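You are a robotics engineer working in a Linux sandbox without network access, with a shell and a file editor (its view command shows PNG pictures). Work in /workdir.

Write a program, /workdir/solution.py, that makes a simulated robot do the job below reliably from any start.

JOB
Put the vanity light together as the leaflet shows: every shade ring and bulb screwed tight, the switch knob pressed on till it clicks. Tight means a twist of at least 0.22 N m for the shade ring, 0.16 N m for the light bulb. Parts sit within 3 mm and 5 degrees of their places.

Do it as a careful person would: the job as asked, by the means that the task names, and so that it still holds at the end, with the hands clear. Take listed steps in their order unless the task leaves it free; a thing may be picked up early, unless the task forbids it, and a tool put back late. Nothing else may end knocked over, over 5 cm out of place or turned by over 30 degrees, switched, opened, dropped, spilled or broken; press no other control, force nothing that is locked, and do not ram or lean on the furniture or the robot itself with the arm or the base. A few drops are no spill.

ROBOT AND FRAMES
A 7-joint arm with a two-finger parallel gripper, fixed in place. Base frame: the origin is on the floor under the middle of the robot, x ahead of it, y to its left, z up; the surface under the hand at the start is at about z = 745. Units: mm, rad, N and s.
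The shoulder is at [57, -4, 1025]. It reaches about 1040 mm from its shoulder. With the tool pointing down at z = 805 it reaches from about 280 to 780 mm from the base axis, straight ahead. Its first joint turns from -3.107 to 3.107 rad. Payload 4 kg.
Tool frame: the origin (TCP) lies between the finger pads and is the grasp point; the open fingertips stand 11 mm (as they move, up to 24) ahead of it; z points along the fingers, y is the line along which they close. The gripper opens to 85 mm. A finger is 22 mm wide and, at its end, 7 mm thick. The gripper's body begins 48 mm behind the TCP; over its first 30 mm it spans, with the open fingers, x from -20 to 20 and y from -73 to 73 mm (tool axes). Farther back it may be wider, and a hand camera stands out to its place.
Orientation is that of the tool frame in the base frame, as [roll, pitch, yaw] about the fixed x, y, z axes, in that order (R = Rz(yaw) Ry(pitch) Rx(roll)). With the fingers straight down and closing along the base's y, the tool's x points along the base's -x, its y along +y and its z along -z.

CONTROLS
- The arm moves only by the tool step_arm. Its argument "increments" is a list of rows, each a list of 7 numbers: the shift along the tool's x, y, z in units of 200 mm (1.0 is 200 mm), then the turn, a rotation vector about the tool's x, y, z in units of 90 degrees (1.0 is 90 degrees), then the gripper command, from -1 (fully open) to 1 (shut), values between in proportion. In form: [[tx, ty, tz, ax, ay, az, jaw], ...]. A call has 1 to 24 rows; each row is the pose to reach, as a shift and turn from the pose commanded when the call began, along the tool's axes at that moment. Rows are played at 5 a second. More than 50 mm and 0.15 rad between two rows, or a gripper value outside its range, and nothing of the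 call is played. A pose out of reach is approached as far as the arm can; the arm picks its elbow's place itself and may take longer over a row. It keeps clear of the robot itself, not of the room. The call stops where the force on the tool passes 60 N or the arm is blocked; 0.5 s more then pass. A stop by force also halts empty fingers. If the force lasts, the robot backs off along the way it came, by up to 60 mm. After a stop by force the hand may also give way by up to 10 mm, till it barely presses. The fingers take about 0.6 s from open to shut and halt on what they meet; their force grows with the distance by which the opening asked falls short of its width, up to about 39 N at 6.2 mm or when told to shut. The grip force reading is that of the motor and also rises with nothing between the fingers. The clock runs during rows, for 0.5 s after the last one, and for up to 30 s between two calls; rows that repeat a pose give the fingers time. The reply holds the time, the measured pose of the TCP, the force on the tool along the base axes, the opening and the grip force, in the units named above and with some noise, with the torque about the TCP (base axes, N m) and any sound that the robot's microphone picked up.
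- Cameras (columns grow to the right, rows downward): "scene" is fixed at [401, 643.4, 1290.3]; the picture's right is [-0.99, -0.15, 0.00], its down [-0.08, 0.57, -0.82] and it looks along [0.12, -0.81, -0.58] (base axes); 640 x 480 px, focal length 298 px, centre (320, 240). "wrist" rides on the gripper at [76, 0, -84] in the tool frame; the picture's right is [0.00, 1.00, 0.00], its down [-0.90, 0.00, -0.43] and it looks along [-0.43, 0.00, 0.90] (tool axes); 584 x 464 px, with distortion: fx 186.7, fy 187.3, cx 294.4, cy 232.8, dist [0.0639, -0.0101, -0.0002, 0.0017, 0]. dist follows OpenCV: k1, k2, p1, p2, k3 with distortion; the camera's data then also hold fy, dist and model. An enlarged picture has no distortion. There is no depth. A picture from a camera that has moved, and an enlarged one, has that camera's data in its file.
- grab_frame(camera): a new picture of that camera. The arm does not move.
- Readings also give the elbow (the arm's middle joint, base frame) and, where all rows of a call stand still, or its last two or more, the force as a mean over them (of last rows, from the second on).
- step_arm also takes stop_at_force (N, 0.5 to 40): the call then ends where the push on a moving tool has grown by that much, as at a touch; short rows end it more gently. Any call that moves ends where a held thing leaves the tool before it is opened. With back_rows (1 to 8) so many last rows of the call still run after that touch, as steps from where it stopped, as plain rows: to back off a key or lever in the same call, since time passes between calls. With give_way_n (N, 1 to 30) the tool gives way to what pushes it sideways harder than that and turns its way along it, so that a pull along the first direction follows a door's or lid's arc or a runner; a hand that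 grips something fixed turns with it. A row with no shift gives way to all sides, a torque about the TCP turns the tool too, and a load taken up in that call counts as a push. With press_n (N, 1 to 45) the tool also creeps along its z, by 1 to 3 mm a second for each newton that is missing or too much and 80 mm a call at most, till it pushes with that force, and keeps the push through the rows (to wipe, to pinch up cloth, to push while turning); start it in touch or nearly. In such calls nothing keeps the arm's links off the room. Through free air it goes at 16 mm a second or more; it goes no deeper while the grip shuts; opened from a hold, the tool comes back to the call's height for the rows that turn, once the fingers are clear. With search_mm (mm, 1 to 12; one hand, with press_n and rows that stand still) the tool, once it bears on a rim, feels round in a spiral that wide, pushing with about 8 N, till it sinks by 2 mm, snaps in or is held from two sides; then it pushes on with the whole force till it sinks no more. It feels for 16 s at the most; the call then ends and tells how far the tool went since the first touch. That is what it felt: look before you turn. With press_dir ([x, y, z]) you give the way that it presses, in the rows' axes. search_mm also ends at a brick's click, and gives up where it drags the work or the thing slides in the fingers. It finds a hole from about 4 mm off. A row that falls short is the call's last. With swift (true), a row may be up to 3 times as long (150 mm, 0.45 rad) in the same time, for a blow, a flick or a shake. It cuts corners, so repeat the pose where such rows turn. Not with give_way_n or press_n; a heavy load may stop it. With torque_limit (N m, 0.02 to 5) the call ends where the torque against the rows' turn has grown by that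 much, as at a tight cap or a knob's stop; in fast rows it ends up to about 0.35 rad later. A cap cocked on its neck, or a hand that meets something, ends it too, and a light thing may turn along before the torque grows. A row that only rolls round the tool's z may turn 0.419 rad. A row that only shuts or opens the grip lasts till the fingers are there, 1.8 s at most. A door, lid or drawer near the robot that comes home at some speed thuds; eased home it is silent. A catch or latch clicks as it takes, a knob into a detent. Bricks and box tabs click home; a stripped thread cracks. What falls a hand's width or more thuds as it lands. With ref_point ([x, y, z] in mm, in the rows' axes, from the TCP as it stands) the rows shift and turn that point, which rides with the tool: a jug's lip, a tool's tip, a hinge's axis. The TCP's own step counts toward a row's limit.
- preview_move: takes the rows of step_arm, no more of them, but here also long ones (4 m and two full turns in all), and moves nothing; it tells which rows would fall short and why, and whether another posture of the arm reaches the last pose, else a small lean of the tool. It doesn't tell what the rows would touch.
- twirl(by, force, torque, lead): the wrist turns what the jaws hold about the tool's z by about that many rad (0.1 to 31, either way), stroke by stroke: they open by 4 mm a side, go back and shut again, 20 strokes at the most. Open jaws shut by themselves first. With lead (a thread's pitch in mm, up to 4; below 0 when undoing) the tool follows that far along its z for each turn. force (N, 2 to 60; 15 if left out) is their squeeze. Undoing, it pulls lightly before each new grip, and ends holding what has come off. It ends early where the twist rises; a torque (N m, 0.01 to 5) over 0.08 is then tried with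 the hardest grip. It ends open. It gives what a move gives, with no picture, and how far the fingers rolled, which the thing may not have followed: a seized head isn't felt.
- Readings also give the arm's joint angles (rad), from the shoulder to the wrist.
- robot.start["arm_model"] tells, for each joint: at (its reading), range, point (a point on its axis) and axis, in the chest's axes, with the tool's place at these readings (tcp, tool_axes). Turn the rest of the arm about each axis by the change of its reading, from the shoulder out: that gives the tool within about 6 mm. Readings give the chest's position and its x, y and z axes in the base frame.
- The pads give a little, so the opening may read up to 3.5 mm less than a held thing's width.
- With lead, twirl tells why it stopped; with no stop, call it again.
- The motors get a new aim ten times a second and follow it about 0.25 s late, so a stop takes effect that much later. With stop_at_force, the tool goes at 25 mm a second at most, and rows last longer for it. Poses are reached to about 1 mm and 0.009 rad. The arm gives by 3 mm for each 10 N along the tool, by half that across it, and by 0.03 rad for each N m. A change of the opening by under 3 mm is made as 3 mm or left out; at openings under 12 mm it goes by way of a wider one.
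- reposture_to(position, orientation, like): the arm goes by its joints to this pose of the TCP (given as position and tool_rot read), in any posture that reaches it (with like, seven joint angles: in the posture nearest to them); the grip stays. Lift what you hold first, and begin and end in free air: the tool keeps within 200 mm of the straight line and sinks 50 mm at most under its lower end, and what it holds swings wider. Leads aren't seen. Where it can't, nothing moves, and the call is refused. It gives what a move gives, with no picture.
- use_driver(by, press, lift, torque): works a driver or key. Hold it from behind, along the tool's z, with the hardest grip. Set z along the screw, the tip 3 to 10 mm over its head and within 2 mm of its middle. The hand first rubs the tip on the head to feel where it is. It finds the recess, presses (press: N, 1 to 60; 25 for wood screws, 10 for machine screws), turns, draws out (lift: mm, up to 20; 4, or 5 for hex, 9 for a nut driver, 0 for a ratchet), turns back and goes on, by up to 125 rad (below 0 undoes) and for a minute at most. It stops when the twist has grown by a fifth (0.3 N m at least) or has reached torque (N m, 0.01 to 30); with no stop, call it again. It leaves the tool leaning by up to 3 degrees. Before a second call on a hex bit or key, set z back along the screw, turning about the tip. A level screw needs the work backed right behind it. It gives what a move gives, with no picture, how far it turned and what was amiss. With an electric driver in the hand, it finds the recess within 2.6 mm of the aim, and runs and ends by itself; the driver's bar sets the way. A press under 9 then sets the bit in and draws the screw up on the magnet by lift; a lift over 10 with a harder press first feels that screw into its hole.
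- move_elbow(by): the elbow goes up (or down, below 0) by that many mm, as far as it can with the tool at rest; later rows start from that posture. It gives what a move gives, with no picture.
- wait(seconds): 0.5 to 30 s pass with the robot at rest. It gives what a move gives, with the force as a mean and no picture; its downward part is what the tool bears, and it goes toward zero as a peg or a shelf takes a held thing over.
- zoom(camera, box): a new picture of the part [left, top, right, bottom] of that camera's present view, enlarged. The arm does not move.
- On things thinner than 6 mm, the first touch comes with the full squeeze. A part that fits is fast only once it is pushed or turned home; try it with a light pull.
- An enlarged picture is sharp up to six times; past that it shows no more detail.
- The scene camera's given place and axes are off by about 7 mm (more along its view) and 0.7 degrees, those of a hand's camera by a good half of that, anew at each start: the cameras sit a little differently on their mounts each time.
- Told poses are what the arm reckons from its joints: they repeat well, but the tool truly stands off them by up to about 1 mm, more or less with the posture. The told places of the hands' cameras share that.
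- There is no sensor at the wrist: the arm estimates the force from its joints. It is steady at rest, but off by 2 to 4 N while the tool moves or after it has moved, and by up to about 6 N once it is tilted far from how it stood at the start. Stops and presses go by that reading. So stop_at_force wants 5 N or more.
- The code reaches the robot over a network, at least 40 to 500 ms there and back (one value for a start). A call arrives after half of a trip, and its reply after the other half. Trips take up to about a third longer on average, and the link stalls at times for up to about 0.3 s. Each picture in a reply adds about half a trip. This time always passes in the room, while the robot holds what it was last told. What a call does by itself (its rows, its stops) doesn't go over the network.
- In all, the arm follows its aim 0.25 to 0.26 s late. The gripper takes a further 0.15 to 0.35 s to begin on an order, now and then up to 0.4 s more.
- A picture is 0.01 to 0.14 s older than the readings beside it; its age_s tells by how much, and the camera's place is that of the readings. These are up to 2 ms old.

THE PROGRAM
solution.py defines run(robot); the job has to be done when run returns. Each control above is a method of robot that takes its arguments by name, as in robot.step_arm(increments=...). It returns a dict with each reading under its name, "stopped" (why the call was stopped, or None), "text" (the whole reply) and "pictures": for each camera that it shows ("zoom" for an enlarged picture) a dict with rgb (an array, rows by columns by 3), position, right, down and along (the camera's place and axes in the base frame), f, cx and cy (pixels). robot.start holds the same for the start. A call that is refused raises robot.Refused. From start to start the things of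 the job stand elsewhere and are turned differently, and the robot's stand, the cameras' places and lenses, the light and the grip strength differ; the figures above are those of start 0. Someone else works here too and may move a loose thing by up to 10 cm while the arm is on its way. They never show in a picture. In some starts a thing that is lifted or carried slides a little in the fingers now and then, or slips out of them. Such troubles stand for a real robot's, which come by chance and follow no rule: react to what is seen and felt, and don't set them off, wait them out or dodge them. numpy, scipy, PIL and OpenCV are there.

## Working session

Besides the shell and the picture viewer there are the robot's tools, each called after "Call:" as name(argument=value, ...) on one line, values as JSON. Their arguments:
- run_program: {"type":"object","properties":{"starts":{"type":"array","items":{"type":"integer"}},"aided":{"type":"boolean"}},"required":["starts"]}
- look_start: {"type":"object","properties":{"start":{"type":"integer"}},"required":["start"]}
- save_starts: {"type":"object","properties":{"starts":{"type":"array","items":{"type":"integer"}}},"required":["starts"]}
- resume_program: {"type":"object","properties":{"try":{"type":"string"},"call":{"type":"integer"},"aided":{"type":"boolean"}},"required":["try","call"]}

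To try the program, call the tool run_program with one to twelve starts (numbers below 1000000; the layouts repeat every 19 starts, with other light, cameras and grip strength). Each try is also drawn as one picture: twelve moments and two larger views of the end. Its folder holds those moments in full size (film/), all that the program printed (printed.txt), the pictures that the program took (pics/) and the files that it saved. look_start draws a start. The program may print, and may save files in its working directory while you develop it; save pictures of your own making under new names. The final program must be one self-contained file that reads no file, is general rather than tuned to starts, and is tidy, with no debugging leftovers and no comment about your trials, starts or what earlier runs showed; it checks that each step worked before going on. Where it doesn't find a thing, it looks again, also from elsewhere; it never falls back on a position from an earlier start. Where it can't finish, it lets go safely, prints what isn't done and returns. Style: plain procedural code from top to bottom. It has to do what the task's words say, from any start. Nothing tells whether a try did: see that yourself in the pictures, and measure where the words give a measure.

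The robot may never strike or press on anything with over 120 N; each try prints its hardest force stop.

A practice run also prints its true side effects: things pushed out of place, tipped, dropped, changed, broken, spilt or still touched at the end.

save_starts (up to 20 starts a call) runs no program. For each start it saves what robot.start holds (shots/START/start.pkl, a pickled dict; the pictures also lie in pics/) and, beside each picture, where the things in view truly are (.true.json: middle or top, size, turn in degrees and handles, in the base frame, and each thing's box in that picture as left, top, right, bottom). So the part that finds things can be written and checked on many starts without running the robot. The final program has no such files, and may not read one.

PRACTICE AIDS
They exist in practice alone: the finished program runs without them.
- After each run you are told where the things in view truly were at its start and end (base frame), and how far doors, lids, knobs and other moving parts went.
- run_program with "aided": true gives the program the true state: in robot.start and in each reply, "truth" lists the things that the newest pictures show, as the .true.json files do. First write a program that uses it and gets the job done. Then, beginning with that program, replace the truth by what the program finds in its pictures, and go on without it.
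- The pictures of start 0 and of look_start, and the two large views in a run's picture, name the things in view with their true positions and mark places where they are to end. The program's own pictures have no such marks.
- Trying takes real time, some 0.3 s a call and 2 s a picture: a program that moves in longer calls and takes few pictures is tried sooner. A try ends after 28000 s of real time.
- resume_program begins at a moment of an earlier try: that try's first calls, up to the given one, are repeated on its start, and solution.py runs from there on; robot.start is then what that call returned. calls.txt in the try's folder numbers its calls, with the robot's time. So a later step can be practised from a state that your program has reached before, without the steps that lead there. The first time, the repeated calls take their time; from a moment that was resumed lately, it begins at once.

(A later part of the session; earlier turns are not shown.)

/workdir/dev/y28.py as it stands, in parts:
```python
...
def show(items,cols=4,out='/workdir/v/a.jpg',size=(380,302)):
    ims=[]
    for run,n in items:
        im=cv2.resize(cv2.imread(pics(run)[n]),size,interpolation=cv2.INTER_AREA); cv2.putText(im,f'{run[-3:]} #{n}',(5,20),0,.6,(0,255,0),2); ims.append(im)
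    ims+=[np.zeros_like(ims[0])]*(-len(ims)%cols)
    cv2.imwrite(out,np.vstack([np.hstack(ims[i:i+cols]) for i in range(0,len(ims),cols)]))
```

```bash
cd /workdir && for s in 1230 1232 1234 1236; do echo == $s; grep -E "staged|plan|move aside|PRINT|>>|hold bulb|put on|bring" runs/045_start$s/log.txt | cut -c1-200; done
```

```text
== 1230
[49 102s] plan bulb pick [ -0.16 647.74 772.46   0.26  -0.46   0.52] place [  0.63 873.7  772.53   0.1   -0.51   0.2 ] hold [  -0. -108.   -0.] 5.0
[56 120s] staged [765.68 519.28]
[60 133s]   >> step_arm stopped in row 16: the force on the tool changed by as much as was ask None [763.5, 517.8, 771.8] [-0.3, 1.4, 3.1] 46.1
[65 141s] bring bulb [(inf, array([765., 519.]), 0)]
[71 150s] plan bulb pick [  0.64 870.87 772.52   0.13  -0.49   0.27] place [  0.86 634.67 772.53  -0.52   0.09  -1.75] hold [  -0. -108.   -0.] 5.0
[78 168s] move aside bulb [759.93 522.74 767.93] [475.01 479.61 768.2 ] 1 1
[82 178s]   >> step_arm stopped in row 15: the force on the tool changed by as much as was ask None [473.7, 482.3, 773.1] [0.9, -0.6, 3.3] 46.1
[87 187s] bring bulb [(2.7, array([475., 480.]), 0)]
[93 195s] plan bulb pick [  0.85 634.3  772.48   0.5   -0.09   1.39] place [  0.61 671.77 866.97  -0.84  -0.15   1.75] hold [ 0. 49.  0.] 5.0
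[103 220s] hold bulb 0.69 [-0.24 -0.26  0.69] [ 0.15  0.79 -0.18] | true-est [-0.3  0.6 -0.8] tilt 0 est 1
[108 228s]   >> step_arm stopped in row 14: the force on the tool changed by as much as was ask None [612.0, 382.3, 867.6] [2.6, -0.2, 4.2] 46.1
[108 228s] put on bulb [-0.46  0.48  0.61]
[128 356s] PRINT Tightened a bulb to 0.81 N m.
[133 362s] PRINT The vanity light is assembled.
== 1232
[49 106s] plan bulb pick [ -0.05 718.7  773.65   0.25  -0.02   1.5 ] place [  0.72 802.76 773.73   0.05  -0.26   0.2 ] hold [ -0. -93.  -0.] 5.0
[56 127s] staged [664.93 529.75]
[60 140s]   >> step_arm stopped in row 16: the force on the tool changed by as much as was ask None [664.7, 529.4, 773.7] [-1.5, 0.7, 2.1] 46.0
[67 154s] bring bulb [(inf, array([665., 532.]), 0)]
[73 163s] plan bulb pick [  0.72 802.24 773.68   0.04  -0.24   0.17] place [ -0.1  688.82 773.73  -0.26   0.04  -1.74] hold [ -0. -93.  -0.] 5.0
[80 183s] move aside bulb [663.38 531.11 768.76] [745.02 -70.01 768.9 ] 1 1
[84 196s]   >> step_arm stopped in row 15: the force on the tool changed by as much as was ask None [746.6, -68.8, 773.9] [0.5, 1.7, 0.1] 46.0
[90 209s] bring bulb [(2.5, array([746., -71.]), 2)]
[96 217s] plan bulb pick [ -0.11 689.37 773.2    0.5   -0.08   1.42] place [  0.03 506.28 867.68  -0.82   0.24   1.28] hold [ 0. 49.  0.] 5.0
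[106 244s] hold bulb 0.91 [-1.16  0.06 -0.97] [-2.71 -0.67  3.09] | true-est [-0.2 -0.2 -0.5] tilt 4 est 4
[111 252s]   >> step_arm stopped in row 13: the force on the tool changed by as much as was ask None [567.1, 13.7, 867.2] [0.2, 0.0, 1.0] 45.6
[111 252s] put on bulb [ 0.49 -0.27  0.4 ]
[131 380s] PRINT Tightened a bulb to 1.13 N m.
[136 385s] PRINT The vanity light is assembled.
== 1234
[49 106s] plan bulb pick [ -0.11 628.19 773.29   0.26  -0.08   1.28] place [ -0.14 801.27 773.34   0.05  -0.26   0.2 ] hold [ -0. -93.  -0.] 5.0
[56 126s] staged [ 855.09 -109.96]
[59 134s]   >> step_arm stopped in row 15: the force on the tool changed by as much as was ask None [854.7, -110.1, 773.9] [-1.2, 1.2, 3.4] 45.9
[65 146s] bring bulb [(inf, array([ 856., -110.]), 2)]
[71 155s] plan bulb pick [ -0.14 800.61 772.77   0.1   -0.5    0.2 ] place [ -0.12 630.32 772.84  -0.52   0.09  -1.75] hold [  -0. -108.   -0.] 5.0
[78 174s] move aside bulb [ 856.05 -108.96  768.34] [684.91 -79.91 768.51] 1 1
[82 185s]   >> step_arm stopped in row 15: the force on the tool changed by as much as was ask None [685.8, -78.0, 773.1] [-0.8, -0.1, -0.4] 45.9
[88 197s] bring bulb [(2.6, array([685., -79.]), 2)]
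[94 205s] plan bulb pick [ -0.13 630.59 772.81   0.5   -0.08   1.41] place [  0.13 510.93 867.28  -0.68   0.52   0.92] hold [ 0. 49.  0.] 5.0
[104 231s] hold bulb 0.82 [-0.09 -0.22  0.87] [ 0.01  1.05 -0.  ] | true-est [ 0.3 -1.   0.1] tilt 1 est 1
[109 240s]   >> step_arm stopped in row 13: the force on the tool changed by as much as was ask None [567.3, 64.6, 868.2] [-1.6, 1.5, 1.8] 45.9
[109 240s] put on bulb [-0.21 -0.01 -0.14]
[130 370s] PRINT Tightened a bulb to 1.00 N m.
[135 375s] PRINT The vanity light is assembled.
== 1236
[48 86s] plan bulb pick [  0.74 482.75 773.82   0.34  -0.41   0.7 ] place [  0.84 871.46 773.95   0.1   -0.51   0.2 ] hold [  -0. -108.   -0.] 5.0
[55 103s] staged [644.22 650.03]
[58 111s]   >> step_arm stopped in row 16: the force on the tool changed by as much as was ask None [643.5, 647.9, 773.7] [0.0, 1.2, 3.8] 46.0
[65 123s] bring bulb [(inf, array([645., 650.]), 0)]
[71 130s] plan bulb pick [  0.84 869.83 773.93   0.07  -0.5    0.15] place [  0.93 660.94 773.95  -0.52   0.09  -1.75] hold [  -0. -108.   -0.] 5.0
[78 146s] move aside bulb [643.88 648.87 769.36] [454.69 529.72 769.62] 1 1
[82 156s]   >> step_arm stopped in row 16: the force on the tool changed by as much as was ask None [453.1, 531.4, 774.6] [0.7, -0.9, 2.8] 46.0
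[87 164s] bring bulb [(2.7, array([455., 530.]), 0)]
[93 170s] plan bulb pick [  0.93 659.28 773.89   0.5   -0.1    1.38] place [  0.66 700.36 868.39  -0.79  -0.32   1.95] hold [ 0. 49.  0.] 5.0
[103 193s] hold bulb 0.78 [ 0.02 -0.17  0.96] [-0.12  1.61  0.15] | true-est [ 0.2  0.  -1.8] tilt 1 est 2
[108 200s]   >> step_arm stopped in row 13: the force on the tool changed by as much as was ask None [610.0, 432.5, 868.7] [1.2, 0.0, 4.4] 46.0
[108 200s] put on bulb [-0.13 -0.2   0.22]
[128 322s] PRINT Tightened a bulb to 0.92 N m.
[133 327s] PRINT The vanity light is assembled.
```

```bash
cd /workdir; (OMP_NUM_THREADS=1 timeout 560 python3 dev/sim.py 0 1 2 3 4 5 6 7 8 9 > /tmp/s1.txt 2>&1 & OMP_NUM_THREADS=1 timeout 560 python3 dev/sim.py 10 11 12 13 14 15 16 17 18 > /tmp/s2.txt 2>&1; wait); cat /tmp/s1.txt /tmp/s2.txt | cut -c1-200 | tail -70
```

```text
0 19s k1.1 (s601,20) (s486,20) (s777,20) r0.3 r0.3 r0.3 b2.5 (h49,0,5) b6.4 (h79,0,9) aside:bulb b3.3 (h69,0,5) b9.1 (h79,0,15) aside:bulb b2.7 (h49,0,5)
1 19s k0.2 (s750,20) (s482,20) (s888,35) r0.3 r0.4 r0.3 b3.3 (h39,0,5) b8.2 (h79,0,9) aside:bulb b3.2 (h59,0,5) b9.6 (h78,-7,17) aside:bulb b3.1 (h59,0,5)
2 18s k0.2 (h79,0,5) aside:bulb (s573,20) (s763,20) (s395,20) r0.3 r0.3 r0.3 b0.7 (h0,0,5) b3.7 (h69,0,5) b4.3 (h29,-16,5)
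3 15s k0.3 (s733,20) (s630,20) (s830,25) r0.3 r0.3 r0.3 b3.3 (h49,0,5) b4.9 (h69,14,5) b5.4 (h69,-14,9)
4 20s k0.6 (s750,20) (s532,20) (s800,20) r0.3 r0.3 r0.3 b0.7 (h0,0,5) b3.5 (h69,0,5) b4.0 (h69,0,5)
5 28s k0.2 (h79,0,9) aside:bulb (s466,20) (s696,20) (s863,32) r0.3 r0.3 r0.3 b0.7 (h0,0,5) b2.9 (h59,0,5) b3.4 (h49,0,5)
6 18s k0.3 (s446,20) (s609,20) (s811,20) r0.3 r0.6 r0.3 b2.9 (h59,0,5) b3.0 (h59,0,5) b6.5 (h79,0,9) aside:bulb b3.0 (h59,0,5)
7 24s k1.4 (h79,0,5) aside:bulb (h78,-3,19) aside:bulb (s666,20) (s616,20) (s868,36) r0.3 r0.6 r0.3 b2.8 (h59,0,5) b3.0 (h49,0,5) b3.2 (h39,0,5)
8 21s k0.7 (h78,0,21) aside:bulb (s729,20) (s563,20) (s450,20) r0.3 r0.3 r0.3 b2.4 (h49,0,5) b3.5 (h59,0,5) b4.3 (h49,-15,5)
9 14s k0.3 (s474,20) (s753,20) (s922,42) r0.3 r0.6 r0.3 b2.8 (h59,0,5) lean1.8 b4.2 (h69,0,5) b6.3 (h79,0,9) aside:bulb b2.9 (h59,0,5)
10 27s k0.2 (s745,20) (s473,20) (s893,42) r0.3 r0.3 r0.3 b0.7 (h0,0,5) b2.8 (h49,0,5) b9.6 (h78,13,9) aside:bulb b3.0 (h59,0,5)
11 23s k0.8 (s612,20) (s594,20) (s787,20) r0.3 r0.3 r0.3 b0.7 (h0,0,5) b2.4 (h39,0,5) b3.6 (h69,0,5)
12 23s k0.2 (s487,20) (s787,20) (s894,42) r0.3 r0.3 r0.3 b0.7 (h0,0,5) b2.5 (h49,0,5) b12.5 (h79,0,15) aside:bulb b2.9 (h59,0,5)
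13 16s k2.5 (s664,20) (s573,20) (s881,32) r0.3 r0.3 r0.4 b2.8 (h49,0,5) b3.3 (h39,0,5) b5.4 (h69,-14,9)
14 18s k0.2 (s413,20) (s693,20) (s827,20) r0.3 r0.3 r0.3 b0.7 (h0,0,5) b4.1 (h69,-14,5) b4.6 (h69,0,5)
15 29s k0.2 (h69,0,15) aside:bulb (s604,20) (s408,20) (s858,32) r0.3 r0.3 r0.3 b0.7 (h0,0,5) b3.4 (h49,15,5) b3.4 (h69,0,5)
16 21s k0.2 (h79,0,9) aside:bulb (s404,20) (s724,20) (s887,35) r0.3 r0.3 r0.3 b2.5 (h49,0,5) b4.2 (h69,0,5) binf (h78,-3,19) aside:bulb b3.2 (h59,0,5)
17 15s k0.3 (s734,20) (s455,20) (s839,32) r0.3 r0.3 r0.3 b2.9 (h49,0,5) b4.1 (h19,0,5) b5.6 (h69,0,9)
18 25s k0.2 (h79,0,15) aside:bulb (s373,20) (s708,20) (s815,20) r0.3 r0.3 r0.3 b2.7 (h59,0,5) b2.8 (h49,0,5) b10.4 (h79,0,5) aside:bulb b2.5 (h49,0,5)
```

```bash
cd /workdir && python3 dev/final.py && cp solution.py dev/final_v3.py && diff dev/final_v2.py dev/final_v3.py
```

```text
unused top: ['run']
1806 lines; longest 120 0 over 120
1064a1065,1066
>         # A hold from the side of its base reaches a far bulb, to shift it as it lies.
>         ways += [(5.0, turn(y=lean) @ DOWN @ shift(z=-5)) for lean in radians([93, -93, 108, -108, 123, -123])]
1073c1075
<         # A square hold, by the sides or by the ends, shifts it as it lies.
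---
>         # A square hold, by the sides or by the ends, shifts it as it lies. Off centre, the fingers can lean farther.
1075,1076c1077,1079
<         ways += [(cost, turn(y=pi / 2) @ turn(z=twist + flip) @ DOWN @ shift(z=-depth))
<                  for cost, twist, depth in ((3.0, 0, 17), (4.0, pi / 2, by_ends)) for flip in (0, pi)]
---
>         squares = [(3.0, 0, 0, 17)] + [(4.0 + abs(aside) / 6, pi / 2, aside, by_ends) for aside in (0, 6, -6)]
>         ways += [(cost, turn(y=pi / 2) @ turn(z=twist + flip) @ DOWN @ shift(aside, 0, -depth))
>                  for cost, twist, aside, depth in squares for flip in (0, pi)]
1375a1379
>     sideways = 0.15 if kind == 'knob' else 0.04
1381c1385
<                    key=lambda f: f[1] - doubt * (0.04 * apart(f[0], expected) + 0.01 * distance(f[0], expected)
---
>                    key=lambda f: f[1] - doubt * (sideways * apart(f[0], expected) + 0.01 * distance(f[0], expected)
```

Call:
run_program(starts=[1240,1241,1242,1243,1244,1245,1246,1247,1248,1249])

```text
start 1240: the program ran to its end; ended at 1400 s after 492 calls; force stops 0; side effects: none; picture: runs/046_start1240/film.png
truly, at the start (base frame, mm): lamp bar middle [615.0, 170.0, 781.0], turned -90.0 degrees; glass shade middle [786.0, 576.0, 775.0], turned -175.0 degrees; glass shade middle [542.0, 583.0, 775.0], turned -86.0 degrees; glass shade middle [487.0, -257.0, 775.0], turned -116.0 degrees; shade ring middle [470.0, 323.0, 760.0], turned 106.0 degrees; light bulb middle [465.0, 193.0, 765.0], turned -73.0 degrees; shade ring middle [376.0, 180.0, 760.0], turned 113.0 degrees; light bulb middle [484.0, 13.0, 790.0], turned -95.0 degrees; shade ring middle [375.0, 47.0, 760.0], turned -163.0 degrees; light bulb middle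 [388.0, -73.0, 765.0], turned 178.0 degrees; switch knob middle [648.0, -182.0, 756.0], turned -15.0 degrees
truly, at the end (base frame, mm): lamp bar middle [615.0, 170.0, 781.0], turned -90.0 degrees; glass shade middle [615.0, 170.0, 809.0], turned 150.0 degrees; glass shade middle [614.0, 331.0, 809.0], turned -90.0 degrees; glass shade middle [615.0, 10.0, 809.0], turned -90.0 degrees; shade ring middle [615.0, 330.0, 797.0], turned 67.0 degrees; light bulb middle [615.0, 170.0, 835.0], turned 99.0 degrees; shade ring middle [615.0, 170.0, 797.0], turned 110.0 degrees; light bulb middle [615.0, 10.0, 835.0], turned -90.0 degrees; shade ring middle [615.0, 10.0, 797.0], turned -173.0 degrees; light bulb middle [615.0, 330.0, 835.0], turned -177.0 degrees; switch knob middle [615.0, -82.0, 783.0], turned -1.0 degrees; bulb holder middle [484.0, 13.0, 756.0], turned -95.0 degrees
Tightened a ring to 0.61 N m.
Tightened a ring to 0.71 N m.
Tightened a ring to 0.67 N m.
Tightened a bulb to 0.92 N m.
Tightened a bulb to 0.95 N m.
Tightened a bulb to 1.02 N m.
The vanity light is assembled.

start 1241: the program ran to its end; ended at 1456 s after 530 calls; force stops 0; side effects: none; picture: runs/046_start1241/film.png
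truly, at the start (base frame, mm): lamp bar middle [683.0, 186.0, 781.0], turned -90.0 degrees; glass shade middle [674.0, 622.0, 775.0], turned -113.0 degrees; glass shade middle [483.0, 521.0, 775.0], turned -88.0 degrees; glass shade middle [472.0, -208.0, 775.0], turned 111.0 degrees; shade ring middle [570.0, 382.0, 760.0], turned -65.0 degrees; light bulb middle [711.0, -161.0, 765.0], turned 112.0 degrees; shade ring middle [524.0, 300.0, 760.0], turned -81.0 degrees; light bulb middle [438.0, 364.0, 765.0], turned 160.0 degrees; shade ring middle [495.0, 191.0, 760.0], turned -175.0 degrees; light bulb middle [441.0, 92.0, 765.0], turned 8.0 degrees; switch knob middle [577.0, -29.0, 756.0], turned 96.0 degrees; bulb holder middle [510.0, 40.0, 756.0], turned -90.0 degrees
truly, at the end (base frame, mm): lamp bar middle [680.0, 187.0, 781.0], turned -89.0 degrees; glass shade middle [680.0, 186.0, 809.0], turned -149.0 degrees; glass shade middle [679.0, 346.0, 809.0], turned -89.0 degrees; glass shade middle [683.0, 26.0, 809.0], turned 151.0 degrees; shade ring middle [682.0, 27.0, 797.0], turned -111.0 degrees; light bulb middle [682.0, 27.0, 835.0], turned 110.0 degrees; shade ring middle [678.0, 347.0, 797.0], turned -97.0 degrees; light bulb middle [678.0, 347.0, 835.0], turned -175.0 degrees; shade ring middle [680.0, 187.0, 797.0], turned 155.0 degrees; light bulb middle [680.0, 187.0, 835.0], turned 91.0 degrees; switch knob middle [683.0, -65.0, 783.0], turned 73.0 degrees; bulb holder middle [510.0, 40.0, 756.0], turned -90.0 degrees; leaflet middle [902.0, 83.0, 878.0], turned -95.0 degrees
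Trouble: the fingers did not close on the knob (gap 0.0).
Tightened a ring to 0.61 N m.
Tightened a ring to 0.85 N m.
Tightened a ring to 0.60 N m.
Tightened a bulb to 1.14 N m.
Tightened a bulb to 1.22 N m.
Tightened a bulb to 1.19 N m.
The vanity light is assembled.

start 1242: the program ran to its end; ended at 1488 s after 506 calls; force stops 0; side effects: none; picture: runs/046_start1242/film.png
truly, at the start (base frame, mm): lamp bar middle [715.0, 120.0, 781.0], turned -90.0 degrees; glass shade middle [781.0, 570.0, 775.0], turned -150.0 degrees; glass shade middle [561.0, 451.0, 775.0], turned 95.0 degrees; glass shade middle [713.0, -271.0, 775.0], turned 78.0 degrees; shade ring middle [604.0, 284.0, 760.0], turned 88.0 degrees; light bulb middle [615.0, -24.0, 765.0], turned -107.0 degrees; shade ring middle [518.0, 294.0, 760.0], turned -76.0 degrees; light bulb middle [597.0, 183.0, 765.0], turned 19.0 degrees; shade ring middle [505.0, 156.0, 760.0], turned 29.0 degrees; light bulb middle [480.0, -97.0, 765.0], turned -172.0 degrees; switch knob middle [813.0, 117.0, 756.0], turned 114.0 degrees; bulb holder middle [560.0, -10.0, 756.0], turned -90.0 degrees
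truly, at the end (base frame, mm): lamp bar middle [715.0, 120.0, 781.0], turned -90.0 degrees; glass shade middle [715.0, 121.0, 809.0], turned -149.0 degrees; glass shade middle [714.0, 280.0, 809.0], turned 90.0 degrees; glass shade middle [715.0, -40.0, 809.0], turned 90.0 degrees; shade ring middle [715.0, -40.0, 797.0], turned 37.0 degrees; light bulb middle [715.0, -40.0, 835.0], turned 99.0 degrees; shade ring middle [715.0, 280.0, 797.0], turned -75.0 degrees; light bulb middle [715.0, 120.0, 835.0], turned 60.0 degrees; shade ring middle [715.0, 120.0, 797.0], turned 0.0 degrees; light bulb middle [715.0, 280.0, 835.0], turned -127.0 degrees; switch knob middle [714.0, -132.0, 783.0], turned 100.0 degrees; bulb holder middle [559.0, -10.0, 756.0], turned -90.0 degrees
Tightened a ring to 0.51 N m.
Tightened a ring to 0.62 N m.
Tightened a ring to 0.58 N m.
Tightened a bulb to 0.90 N m.
Tightened a bulb to 0.83 N m.
Tightened a bulb to 0.97 N m.
The vanity light is assembled.

start 1243: the program ran to its end; ended at 1484 s after 503 calls; force stops 0; side effects: none; picture: runs/046_start1243/film.png
truly, at the start (base frame, mm): lamp bar middle [620.0, 47.0, 781.0], turned -91.0 degrees; glass shade middle [698.0, 453.0, 775.0], turned -23.0 degrees; glass shade middle [473.0, 434.0, 775.0], turned -171.0 degrees; glass shade middle [448.0, -288.0, 775.0], turned -13.0 degrees; shade ring middle [465.0, 260.0, 760.0], turned -99.0 degrees; light bulb middle [395.0, 182.0, 765.0], turned 130.0 degrees; shade ring middle [510.0, 153.0, 760.0], turned -80.0 degrees; light bulb middle [516.0, -94.0, 765.0], turned -73.0 degrees; shade ring middle [353.0, -122.0, 760.0], turned -164.0 degrees; light bulb middle [435.0, 100.0, 765.0], turned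 1.0 degrees; switch knob middle [714.0, -313.0, 756.0], turned -102.0 degrees; bulb holder middle [460.0, -60.0, 756.0], turned -90.0 degrees; leaflet middle [891.0, 38.0, 878.0], turned -85.0 degrees
truly, at the end (base frame, mm): lamp bar middle [620.0, 47.0, 781.0], turned -91.0 degrees; glass shade middle [622.0, 208.0, 809.0], turned -31.0 degrees; glass shade middle [620.0, 47.0, 809.0], turned 149.0 degrees; glass shade middle [617.0, -113.0, 809.0], turned 29.0 degrees; shade ring middle [620.0, 47.0, 797.0], turned -140.0 degrees; light bulb middle [622.0, 207.0, 835.0], turned 104.0 degrees; shade ring middle [622.0, 207.0, 797.0], turned -81.0 degrees; shade ring middle [618.0, -113.0, 797.0], turned -174.0 degrees; light bulb middle [620.0, 47.0, 835.0], turned 72.0 degrees; bulb holder middle [460.0, -60.0, 756.0], turned -90.0 degrees; leaflet middle [891.0, 38.0, 878.0], turned -85.0 degrees
Tightened a ring to 0.48 N m.
Tightened a ring to 0.45 N m.
Tightened a ring to 0.47 N m.
Tightened a bulb to 0.68 N m.
Tightened a bulb to 0.74 N m.
Tightened a bulb to 0.57 N m.
The vanity light is assembled.

start 1244: the program ran to its end; ended at 1357 s after 491 calls; force stops 0; side effects: none; picture: runs/046_start1244/film.png
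truly, at the start (base frame, mm): lamp bar middle [694.0, 207.0, 781.0], turned -87.0 degrees; glass shade middle [793.0, 663.0, 775.0], turned 145.0 degrees; glass shade middle [537.0, 661.0, 775.0], turned -141.0 degrees; glass shade middle [522.0, -169.0, 775.0], turned -180.0 degrees; shade ring middle [565.0, 469.0, 760.0], turned -158.0 degrees; light bulb middle [455.0, 462.0, 765.0], turned 15.0 degrees; shade ring middle [467.0, 323.0, 760.0], turned -86.0 degrees; light bulb middle [497.0, 233.0, 765.0], turned -99.0 degrees; shade ring middle [423.0, 108.0, 760.0], turned 4.0 degrees; light bulb middle [663.0, -153.0, 765.0], turned 139.0 degrees; switch knob middle [574.0, 14.0, 756.0], turned 100.0 degrees; bulb holder middle [510.0, 90.0, 756.0], turned -90.0 degrees
truly, at the end (base frame, mm): lamp bar middle [694.0, 209.0, 781.0], turned -87.0 degrees; glass shade middle [695.0, 209.0, 809.0], turned 93.0 degrees; glass shade middle [685.0, 369.0, 809.0], turned -147.0 degrees; glass shade middle [702.0, 49.0, 809.0], turned -147.0 degrees; shade ring middle [694.0, 209.0, 797.0], turned 157.0 degrees; light bulb middle [686.0, 369.0, 835.0], turned 119.0 degrees; shade ring middle [686.0, 369.0, 797.0], turned -126.0 degrees; light bulb middle [694.0, 209.0, 835.0], turned 150.0 degrees; shade ring middle [702.0, 49.0, 797.0], turned -34.0 degrees; light bulb middle [702.0, 49.0, 835.0], turned -134.0 degrees; switch knob middle [707.0, -43.0, 783.0], turned 84.0 degrees; bulb holder middle [510.0, 90.0, 756.0], turned -90.0 degrees
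Tightened a ring to 0.57 N m.
Tightened a ring to 0.62 N m.
Tightened a ring to 0.65 N m.
Tightened a bulb to 0.90 N m.
Tightened a bulb to 1.07 N m.
Tightened a bulb to 1.00 N m.
The vanity light is assembled.

start 1245: the program ran to its end; ended at 1489 s after 514 calls; force stops 0; side effects: none; picture: runs/046_start1245/film.png
truly, at the start (base frame, mm): lamp bar middle [615.0, 220.0, 781.0], turned -90.0 degrees; glass shade middle [805.0, 596.0, 775.0], turned -16.0 degrees; glass shade middle [526.0, 645.0, 775.0], turned -76.0 degrees; glass shade middle [480.0, -184.0, 775.0], turned 85.0 degrees; shade ring middle [492.0, 387.0, 760.0], turned -53.0 degrees; light bulb middle [486.0, 159.0, 790.0], turned -96.0 degrees; shade ring middle [413.0, 307.0, 760.0], turned -100.0 degrees; light bulb middle [390.0, -3.0, 765.0], turned 49.0 degrees; shade ring middle [503.0, 284.0, 760.0], turned -148.0 degrees; light bulb middle [732.0, -90.0, 765.0], turned -28.0 degrees; switch knob middle [393.0, 61.0, 756.0], turned -143.0 degrees; bulb holder middle [477.0, 85.0, 756.0], turned -96.0 degrees
truly, at the end (base frame, mm): lamp bar middle [615.0, 220.0, 781.0], turned -90.0 degrees; glass shade middle [615.0, 221.0, 809.0], turned -30.0 degrees; glass shade middle [615.0, 381.0, 809.0], turned -90.0 degrees; glass shade middle [615.0, 61.0, 809.0], turned 90.0 degrees; shade ring middle [615.0, 380.0, 797.0], turned -50.0 degrees; light bulb middle [615.0, 220.0, 835.0], turned -90.0 degrees; shade ring middle [615.0, 60.0, 797.0], turned -148.0 degrees; light bulb middle [615.0, 380.0, 835.0], turned 90.0 degrees; shade ring middle [615.0, 220.0, 797.0], turned -175.0 degrees; light bulb middle [615.0, 60.0, 835.0], turned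 -53.0 degrees; switch knob middle [614.0, -32.0, 783.0], turned -158.0 degrees; bulb holder middle [477.0, 85.0, 756.0], turned -96.0 degrees
Trouble: the ring slipped out of the fingers.
Tightened a ring to 0.64 N m.
Tightened a ring to 0.51 N m.
Tightened a ring to 0.52 N m.
Tightened a bulb to 1.04 N m.
Tightened a bulb to 0.88 N m.
Tightened a bulb to 1.17 N m.
The vanity light is assembled.

start 1246: the program ran to its end; ended at 1406 s after 497 calls; force stops 0; side effects: none; picture: runs/046_start1246/film.png
truly, at the start (base frame, mm): lamp bar middle [492.0, 378.0, 781.0], turned -45.0 degrees; glass shade middle [439.0, 751.0, 775.0], turned -175.0 degrees; glass shade middle [194.0, 643.0, 775.0], turned 152.0 degrees; glass shade middle [652.0, -13.0, 775.0], turned -62.0 degrees; shade ring middle [451.0, 107.0, 760.0], turned 133.0 degrees; light bulb middle [360.0, 196.0, 765.0], turned -102.0 degrees; shade ring middle [214.0, 360.0, 760.0], turned -63.0 degrees; light bulb middle [482.0, 193.0, 790.0], turned -40.0 degrees; shade ring middle [322.0, 316.0, 760.0], turned 41.0 degrees; light bulb middle [811.0, 163.0, 765.0], turned -97.0 degrees; switch knob middle [745.0, 272.0, 756.0], turned 60.0 degrees; bulb holder middle [482.0, 193.0, 756.0], turned -40.0 degrees
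truly, at the end (base frame, mm): lamp bar middle [491.0, 377.0, 781.0], turned -45.0 degrees; glass shade middle [491.0, 378.0, 809.0], turned 135.0 degrees; glass shade middle [378.0, 491.0, 809.0], turned 135.0 degrees; glass shade middle [603.0, 264.0, 809.0], turned -45.0 degrees; shade ring middle [604.0, 264.0, 797.0], turned 108.0 degrees; light bulb middle [378.0, 491.0, 835.0], turned 112.0 degrees; shade ring middle [378.0, 491.0, 797.0], turned -71.0 degrees; light bulb middle [604.0, 264.0, 835.0], turned -45.0 degrees; shade ring middle [491.0, 377.0, 797.0], turned 23.0 degrees; light bulb middle [491.0, 377.0, 835.0], turned -61.0 degrees; switch knob middle [669.0, 199.0, 783.0], turned 61.0 degrees; bulb holder middle [482.0, 193.0, 756.0], turned -40.0 degrees
Tightened a ring to 0.48 N m.
Tightened a ring to 0.51 N m.
Tightened a ring to 0.58 N m.
Tightened a bulb to 0.86 N m.
Tightened a bulb to 0.85 N m.
Tightened a bulb to 0.88 N m.
The vanity light is assembled.

start 1247: the program ran to its end; ended at 1583 s after 495 calls; force stops 0; side effects: none; picture: runs/046_start1247/film.png
truly, at the start (base frame, mm): lamp bar middle [565.0, 270.0, 781.0], turned -90.0 degrees; glass shade middle [732.0, 686.0, 775.0], turned 4.0 degrees; glass shade middle [477.0, 737.0, 775.0], turned 9.0 degrees; glass shade middle [534.0, -134.0, 775.0], turned -127.0 degrees; shade ring middle [451.0, 521.0, 760.0], turned 145.0 degrees; light bulb middle [347.0, 212.0, 765.0], turned -33.0 degrees; shade ring middle [372.0, 431.0, 760.0], turned 140.0 degrees; light bulb middle [410.0, 140.0, 790.0], turned -90.0 degrees; shade ring middle [381.0, 327.0, 760.0], turned 133.0 degrees; light bulb middle [788.0, 33.0, 765.0], turned 97.0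 degrees; switch knob middle [472.0, 141.0, 756.0], turned 61.0 degrees
truly, at the end (base frame, mm): lamp bar middle [565.0, 270.0, 781.0], turned -90.0 degrees; glass shade middle [564.0, 271.0, 809.0], turned -30.0 degrees; glass shade middle [565.0, 430.0, 809.0], turned -30.0 degrees; glass shade middle [565.0, 110.0, 809.0], turned -90.0 degrees; shade ring middle [565.0, 110.0, 797.0], turned 83.0 degrees; light bulb middle [565.0, 430.0, 835.0], turned 162.0 degrees; shade ring middle [565.0, 430.0, 797.0], turned 125.0 degrees; light bulb middle [565.0, 110.0, 835.0], turned -105.0 degrees; shade ring middle [565.0, 270.0, 797.0], turned 89.0 degrees; light bulb middle [565.0, 270.0, 835.0], turned 122.0 degrees; switch knob middle [565.0, 18.0, 783.0], turned 47.0 degrees; bulb holder middle [410.0, 140.0, 756.0], turned -90.0 degrees; leaflet middle [800.0, 325.0, 878.0], turned -91.0 degrees
Tightened a ring to 0.68 N m.
Tightened a ring to 0.47 N m.
Tightened a ring to 0.58 N m.
Tightened a bulb to 1.04 N m.
Tightened a bulb to 0.92 N m.
Tightened a bulb to 1.01 N m.
The vanity light is assembled.

start 1248: the program ran to its end; ended at 1531 s after 493 calls; force stops 0; side effects: none; picture: runs/046_start1248/film.png
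truly, at the start (base frame, mm): lamp bar middle [659.0, 120.0, 781.0], turned -90.0 degrees; glass shade middle [871.0, 478.0, 775.0], turned 9.0 degrees; glass shade middle [535.0, 527.0, 775.0], turned 59.0 degrees; glass shade middle [531.0, -299.0, 775.0], turned -103.0 degrees; shade ring middle [517.0, 173.0, 760.0], turned 93.0 degrees; light bulb middle [400.0, -91.0, 762.0], turned 177.0 degrees; shade ring middle [464.0, 248.0, 760.0], turned 10.0 degrees; light bulb middle [586.0, -167.0, 765.0], turned -62.0 degrees; shade ring middle [764.0, 52.0, 760.0], turned -175.0 degrees; light bulb middle [417.0, 36.0, 765.0], turned -154.0 degrees; switch knob middle [848.0, -151.0, 756.0], turned 29.0 degrees; bulb holder middle [510.0, -10.0, 756.0], turned -90.0 degrees
truly, at the end (base frame, mm): lamp bar middle [658.0, 120.0, 781.0], turned -90.0 degrees; glass shade middle [658.0, 120.0, 809.0], turned -30.0 degrees; glass shade middle [659.0, 281.0, 809.0], turned 30.0 degrees; glass shade middle [657.0, -40.0, 809.0], turned -90.0 degrees; shade ring middle [657.0, -40.0, 797.0], turned 53.0 degrees; light bulb middle [659.0, 280.0, 835.0], turned 146.0 degrees; shade ring middle [659.0, 280.0, 797.0], turned 6.0 degrees; light bulb middle [657.0, -40.0, 835.0], turned -81.0 degrees; shade ring middle [658.0, 120.0, 797.0], turned -151.0 degrees; light bulb middle [658.0, 120.0, 835.0], turned -113.0 degrees; switch knob middle [657.0, -132.0, 783.0], turned 75.0 degrees; bulb holder middle [510.0, -10.0, 756.0], turned -90.0 degrees
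Tightened a ring to 0.48 N m.
Trouble: the fingers did not close on the ring (gap 0.0).
Tightened a ring to 0.61 N m.
Tightened a ring to 0.58 N m.
Tightened a bulb to 0.85 N m.
Tightened a bulb to 0.93 N m.
Tightened a bulb to 0.87 N m.
The vanity light is assembled.

start 1249: the program ran to its end; ended at 1385 s after 521 calls; force stops 0; side effects: none; picture: runs/046_start1249/film.png
truly, at the start (base frame, mm): lamp bar middle [615.0, 220.0, 781.0], turned -90.0 degrees; glass shade middle [643.0, 672.0, 775.0], turned -86.0 degrees; glass shade middle [449.0, 617.0, 775.0], turned 82.0 degrees; glass shade middle [461.0, -156.0, 775.0], turned 177.0 degrees; shade ring middle [492.0, 389.0, 760.0], turned -25.0 degrees; light bulb middle [740.0, 185.0, 765.0], turned 65.0 degrees; shade ring middle [413.0, 410.0, 760.0], turned -149.0 degrees; light bulb middle [433.0, 192.0, 790.0], turned -105.0 degrees; shade ring middle [472.0, -23.0, 760.0], turned 51.0 degrees; light bulb middle [685.0, -106.0, 765.0], turned 126.0 degrees; switch knob middle [671.0, -189.0, 756.0], turned -118.0 degrees; bulb holder middle [433.0, 192.0, 756.0], turned -105.0 degrees
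truly, at the end (base frame, mm): lamp bar middle [614.0, 219.0, 781.0], turned -90.0 degrees; glass shade middle [614.0, 219.0, 809.0], turned -150.0 degrees; glass shade middle [614.0, 379.0, 809.0], turned 30.0 degrees; glass shade middle [615.0, 58.0, 809.0], turned -149.0 degrees; shade ring middle [614.0, 379.0, 797.0], turned -33.0 degrees; light bulb middle [614.0, 59.0, 835.0], turned -87.0 degrees; shade ring middle [614.0, 219.0, 797.0], turned 158.0 degrees; light bulb middle [614.0, 219.0, 835.0], turned -102.0 degrees; shade ring middle [614.0, 59.0, 797.0], turned 14.0 degrees; light bulb middle [614.0, 379.0, 835.0], turned 100.0 degrees; switch knob middle [615.0, -33.0, 783.0], turned -103.0 degrees; bulb holder middle [433.0, 192.0, 756.0], turned -105.0 degrees
Tightened a ring to 0.72 N m.
Tightened a ring to 0.62 N m.
Trouble: the fingers did not close on the ring (gap 0.0).
Tightened a ring to 0.67 N m.
Tightened a bulb to 1.29 N m.
Tightened a bulb to 1.20 N m.
Tightened a bulb to 1.15 N m.
The vanity light is assembled.
```

View /workdir/runs/046_start1243/film.png

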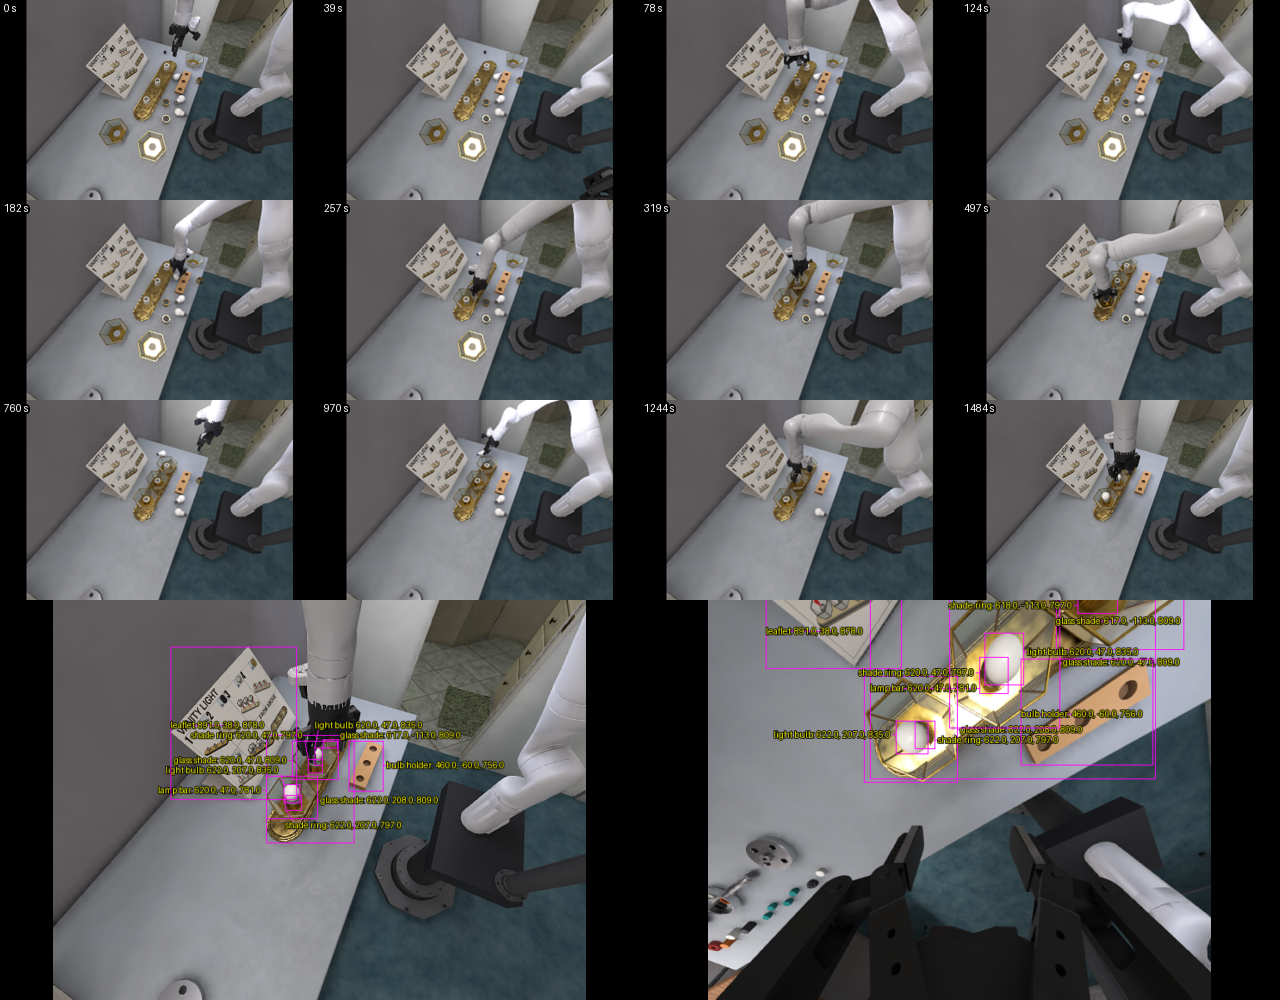

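```bash
cd /workdir; cat dev/y28.py; grep zoom runs/046_start1243/calls.txt | awk '{printf "%s:%s ",$1,$2}'; ls runs/046_start1243/film
```

```text
import cv2,glob,json,numpy as np,sys
def pics(run):
    z=[int(l.split()[0]) for l in open(f'/workdir/runs/{run}/calls.txt') if l.split()[-1]=='zoom']
    return dict(zip(z,sorted(glob.glob(f'/workdir/runs/{run}/pics/*_zoom.png'))))
def show(items,cols=4,out='/workdir/v/a.jpg',size=(380,302)):
    ims=[]
    for run,n in items:
        im=cv2.resize(cv2.imread(pics(run)[n]),size,interpolation=cv2.INTER_AREA); cv2.putText(im,f'{run[-3:]} #{n}',(5,20),0,.6,(0,255,0),2); ims.append(im)
    ims+=[np.zeros_like(ims[0])]*(-len(ims)%cols)
    cv2.imwrite(out,np.vstack([np.hstack(ims[i:i+cols]) for i in range(0,len(ims),cols)]))
4:11.8 6:14.7 8:18.0 10:20.8 12:24.0 14:27.1 16:30.4 18:33.2 20:36.4 22:39.2 26:52.7 27:53.2 30:57.8 31:58.2 35:66.1 38:72.0 41:78.0 46:100.5 49:105.4 54:111.5 62:129.3 63:129.7 72:142.4 83:160.3 86:166.4 91:176.0 105:212.6 110:220.7 115:228.1 123:247.2 124:247.7 133:263.8 136:271.0 139:276.1 144:283.4 152:302.5 153:302.9 162:318.8 165:325.2 168:330.3 173:337.3 181:356.0 182:356.5 191:372.6 194:377.4 197:382.7 202:389.2 210:407.2 211:407.7 220:422.4 242:558.4 245:563.0 248:568.6 253:575.4 261:594.0 262:594.5 271:609.6 299:748.5 302:754.6 305:759.9 310:766.1 318:785.0 319:785.4 328:799.5 356:943.5 359:949.5 362:955.9 367:963.8 376:985.3 377:986.2 386:1002.2 404:1122.5 407:1129.1 410:1133.7 415:1141.5 424:1162.8 425:1163.7 434:1179.9 452:1301.1 455:1306.3 458:1311.0 464:1321.7 473:1343.1 474:1344.0 483:1359.9 501:1480.1 00_0s.png
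01_39s.png
02_78s.png
03_124s.png
04_182s.png
05_257s.png
06_319s.png
07_497s.png
08_760s.png
09_970s.png
10_1244s.png
11_1484s.png
```

```bash
cd /workdir && python3 - <<'E'
exec(open('dev/y28.py').read())
r='046_start1243'
show([(r,83),(r,407),(r,458),(r,501)],cols=4)
E
```

```text
(no output)
```

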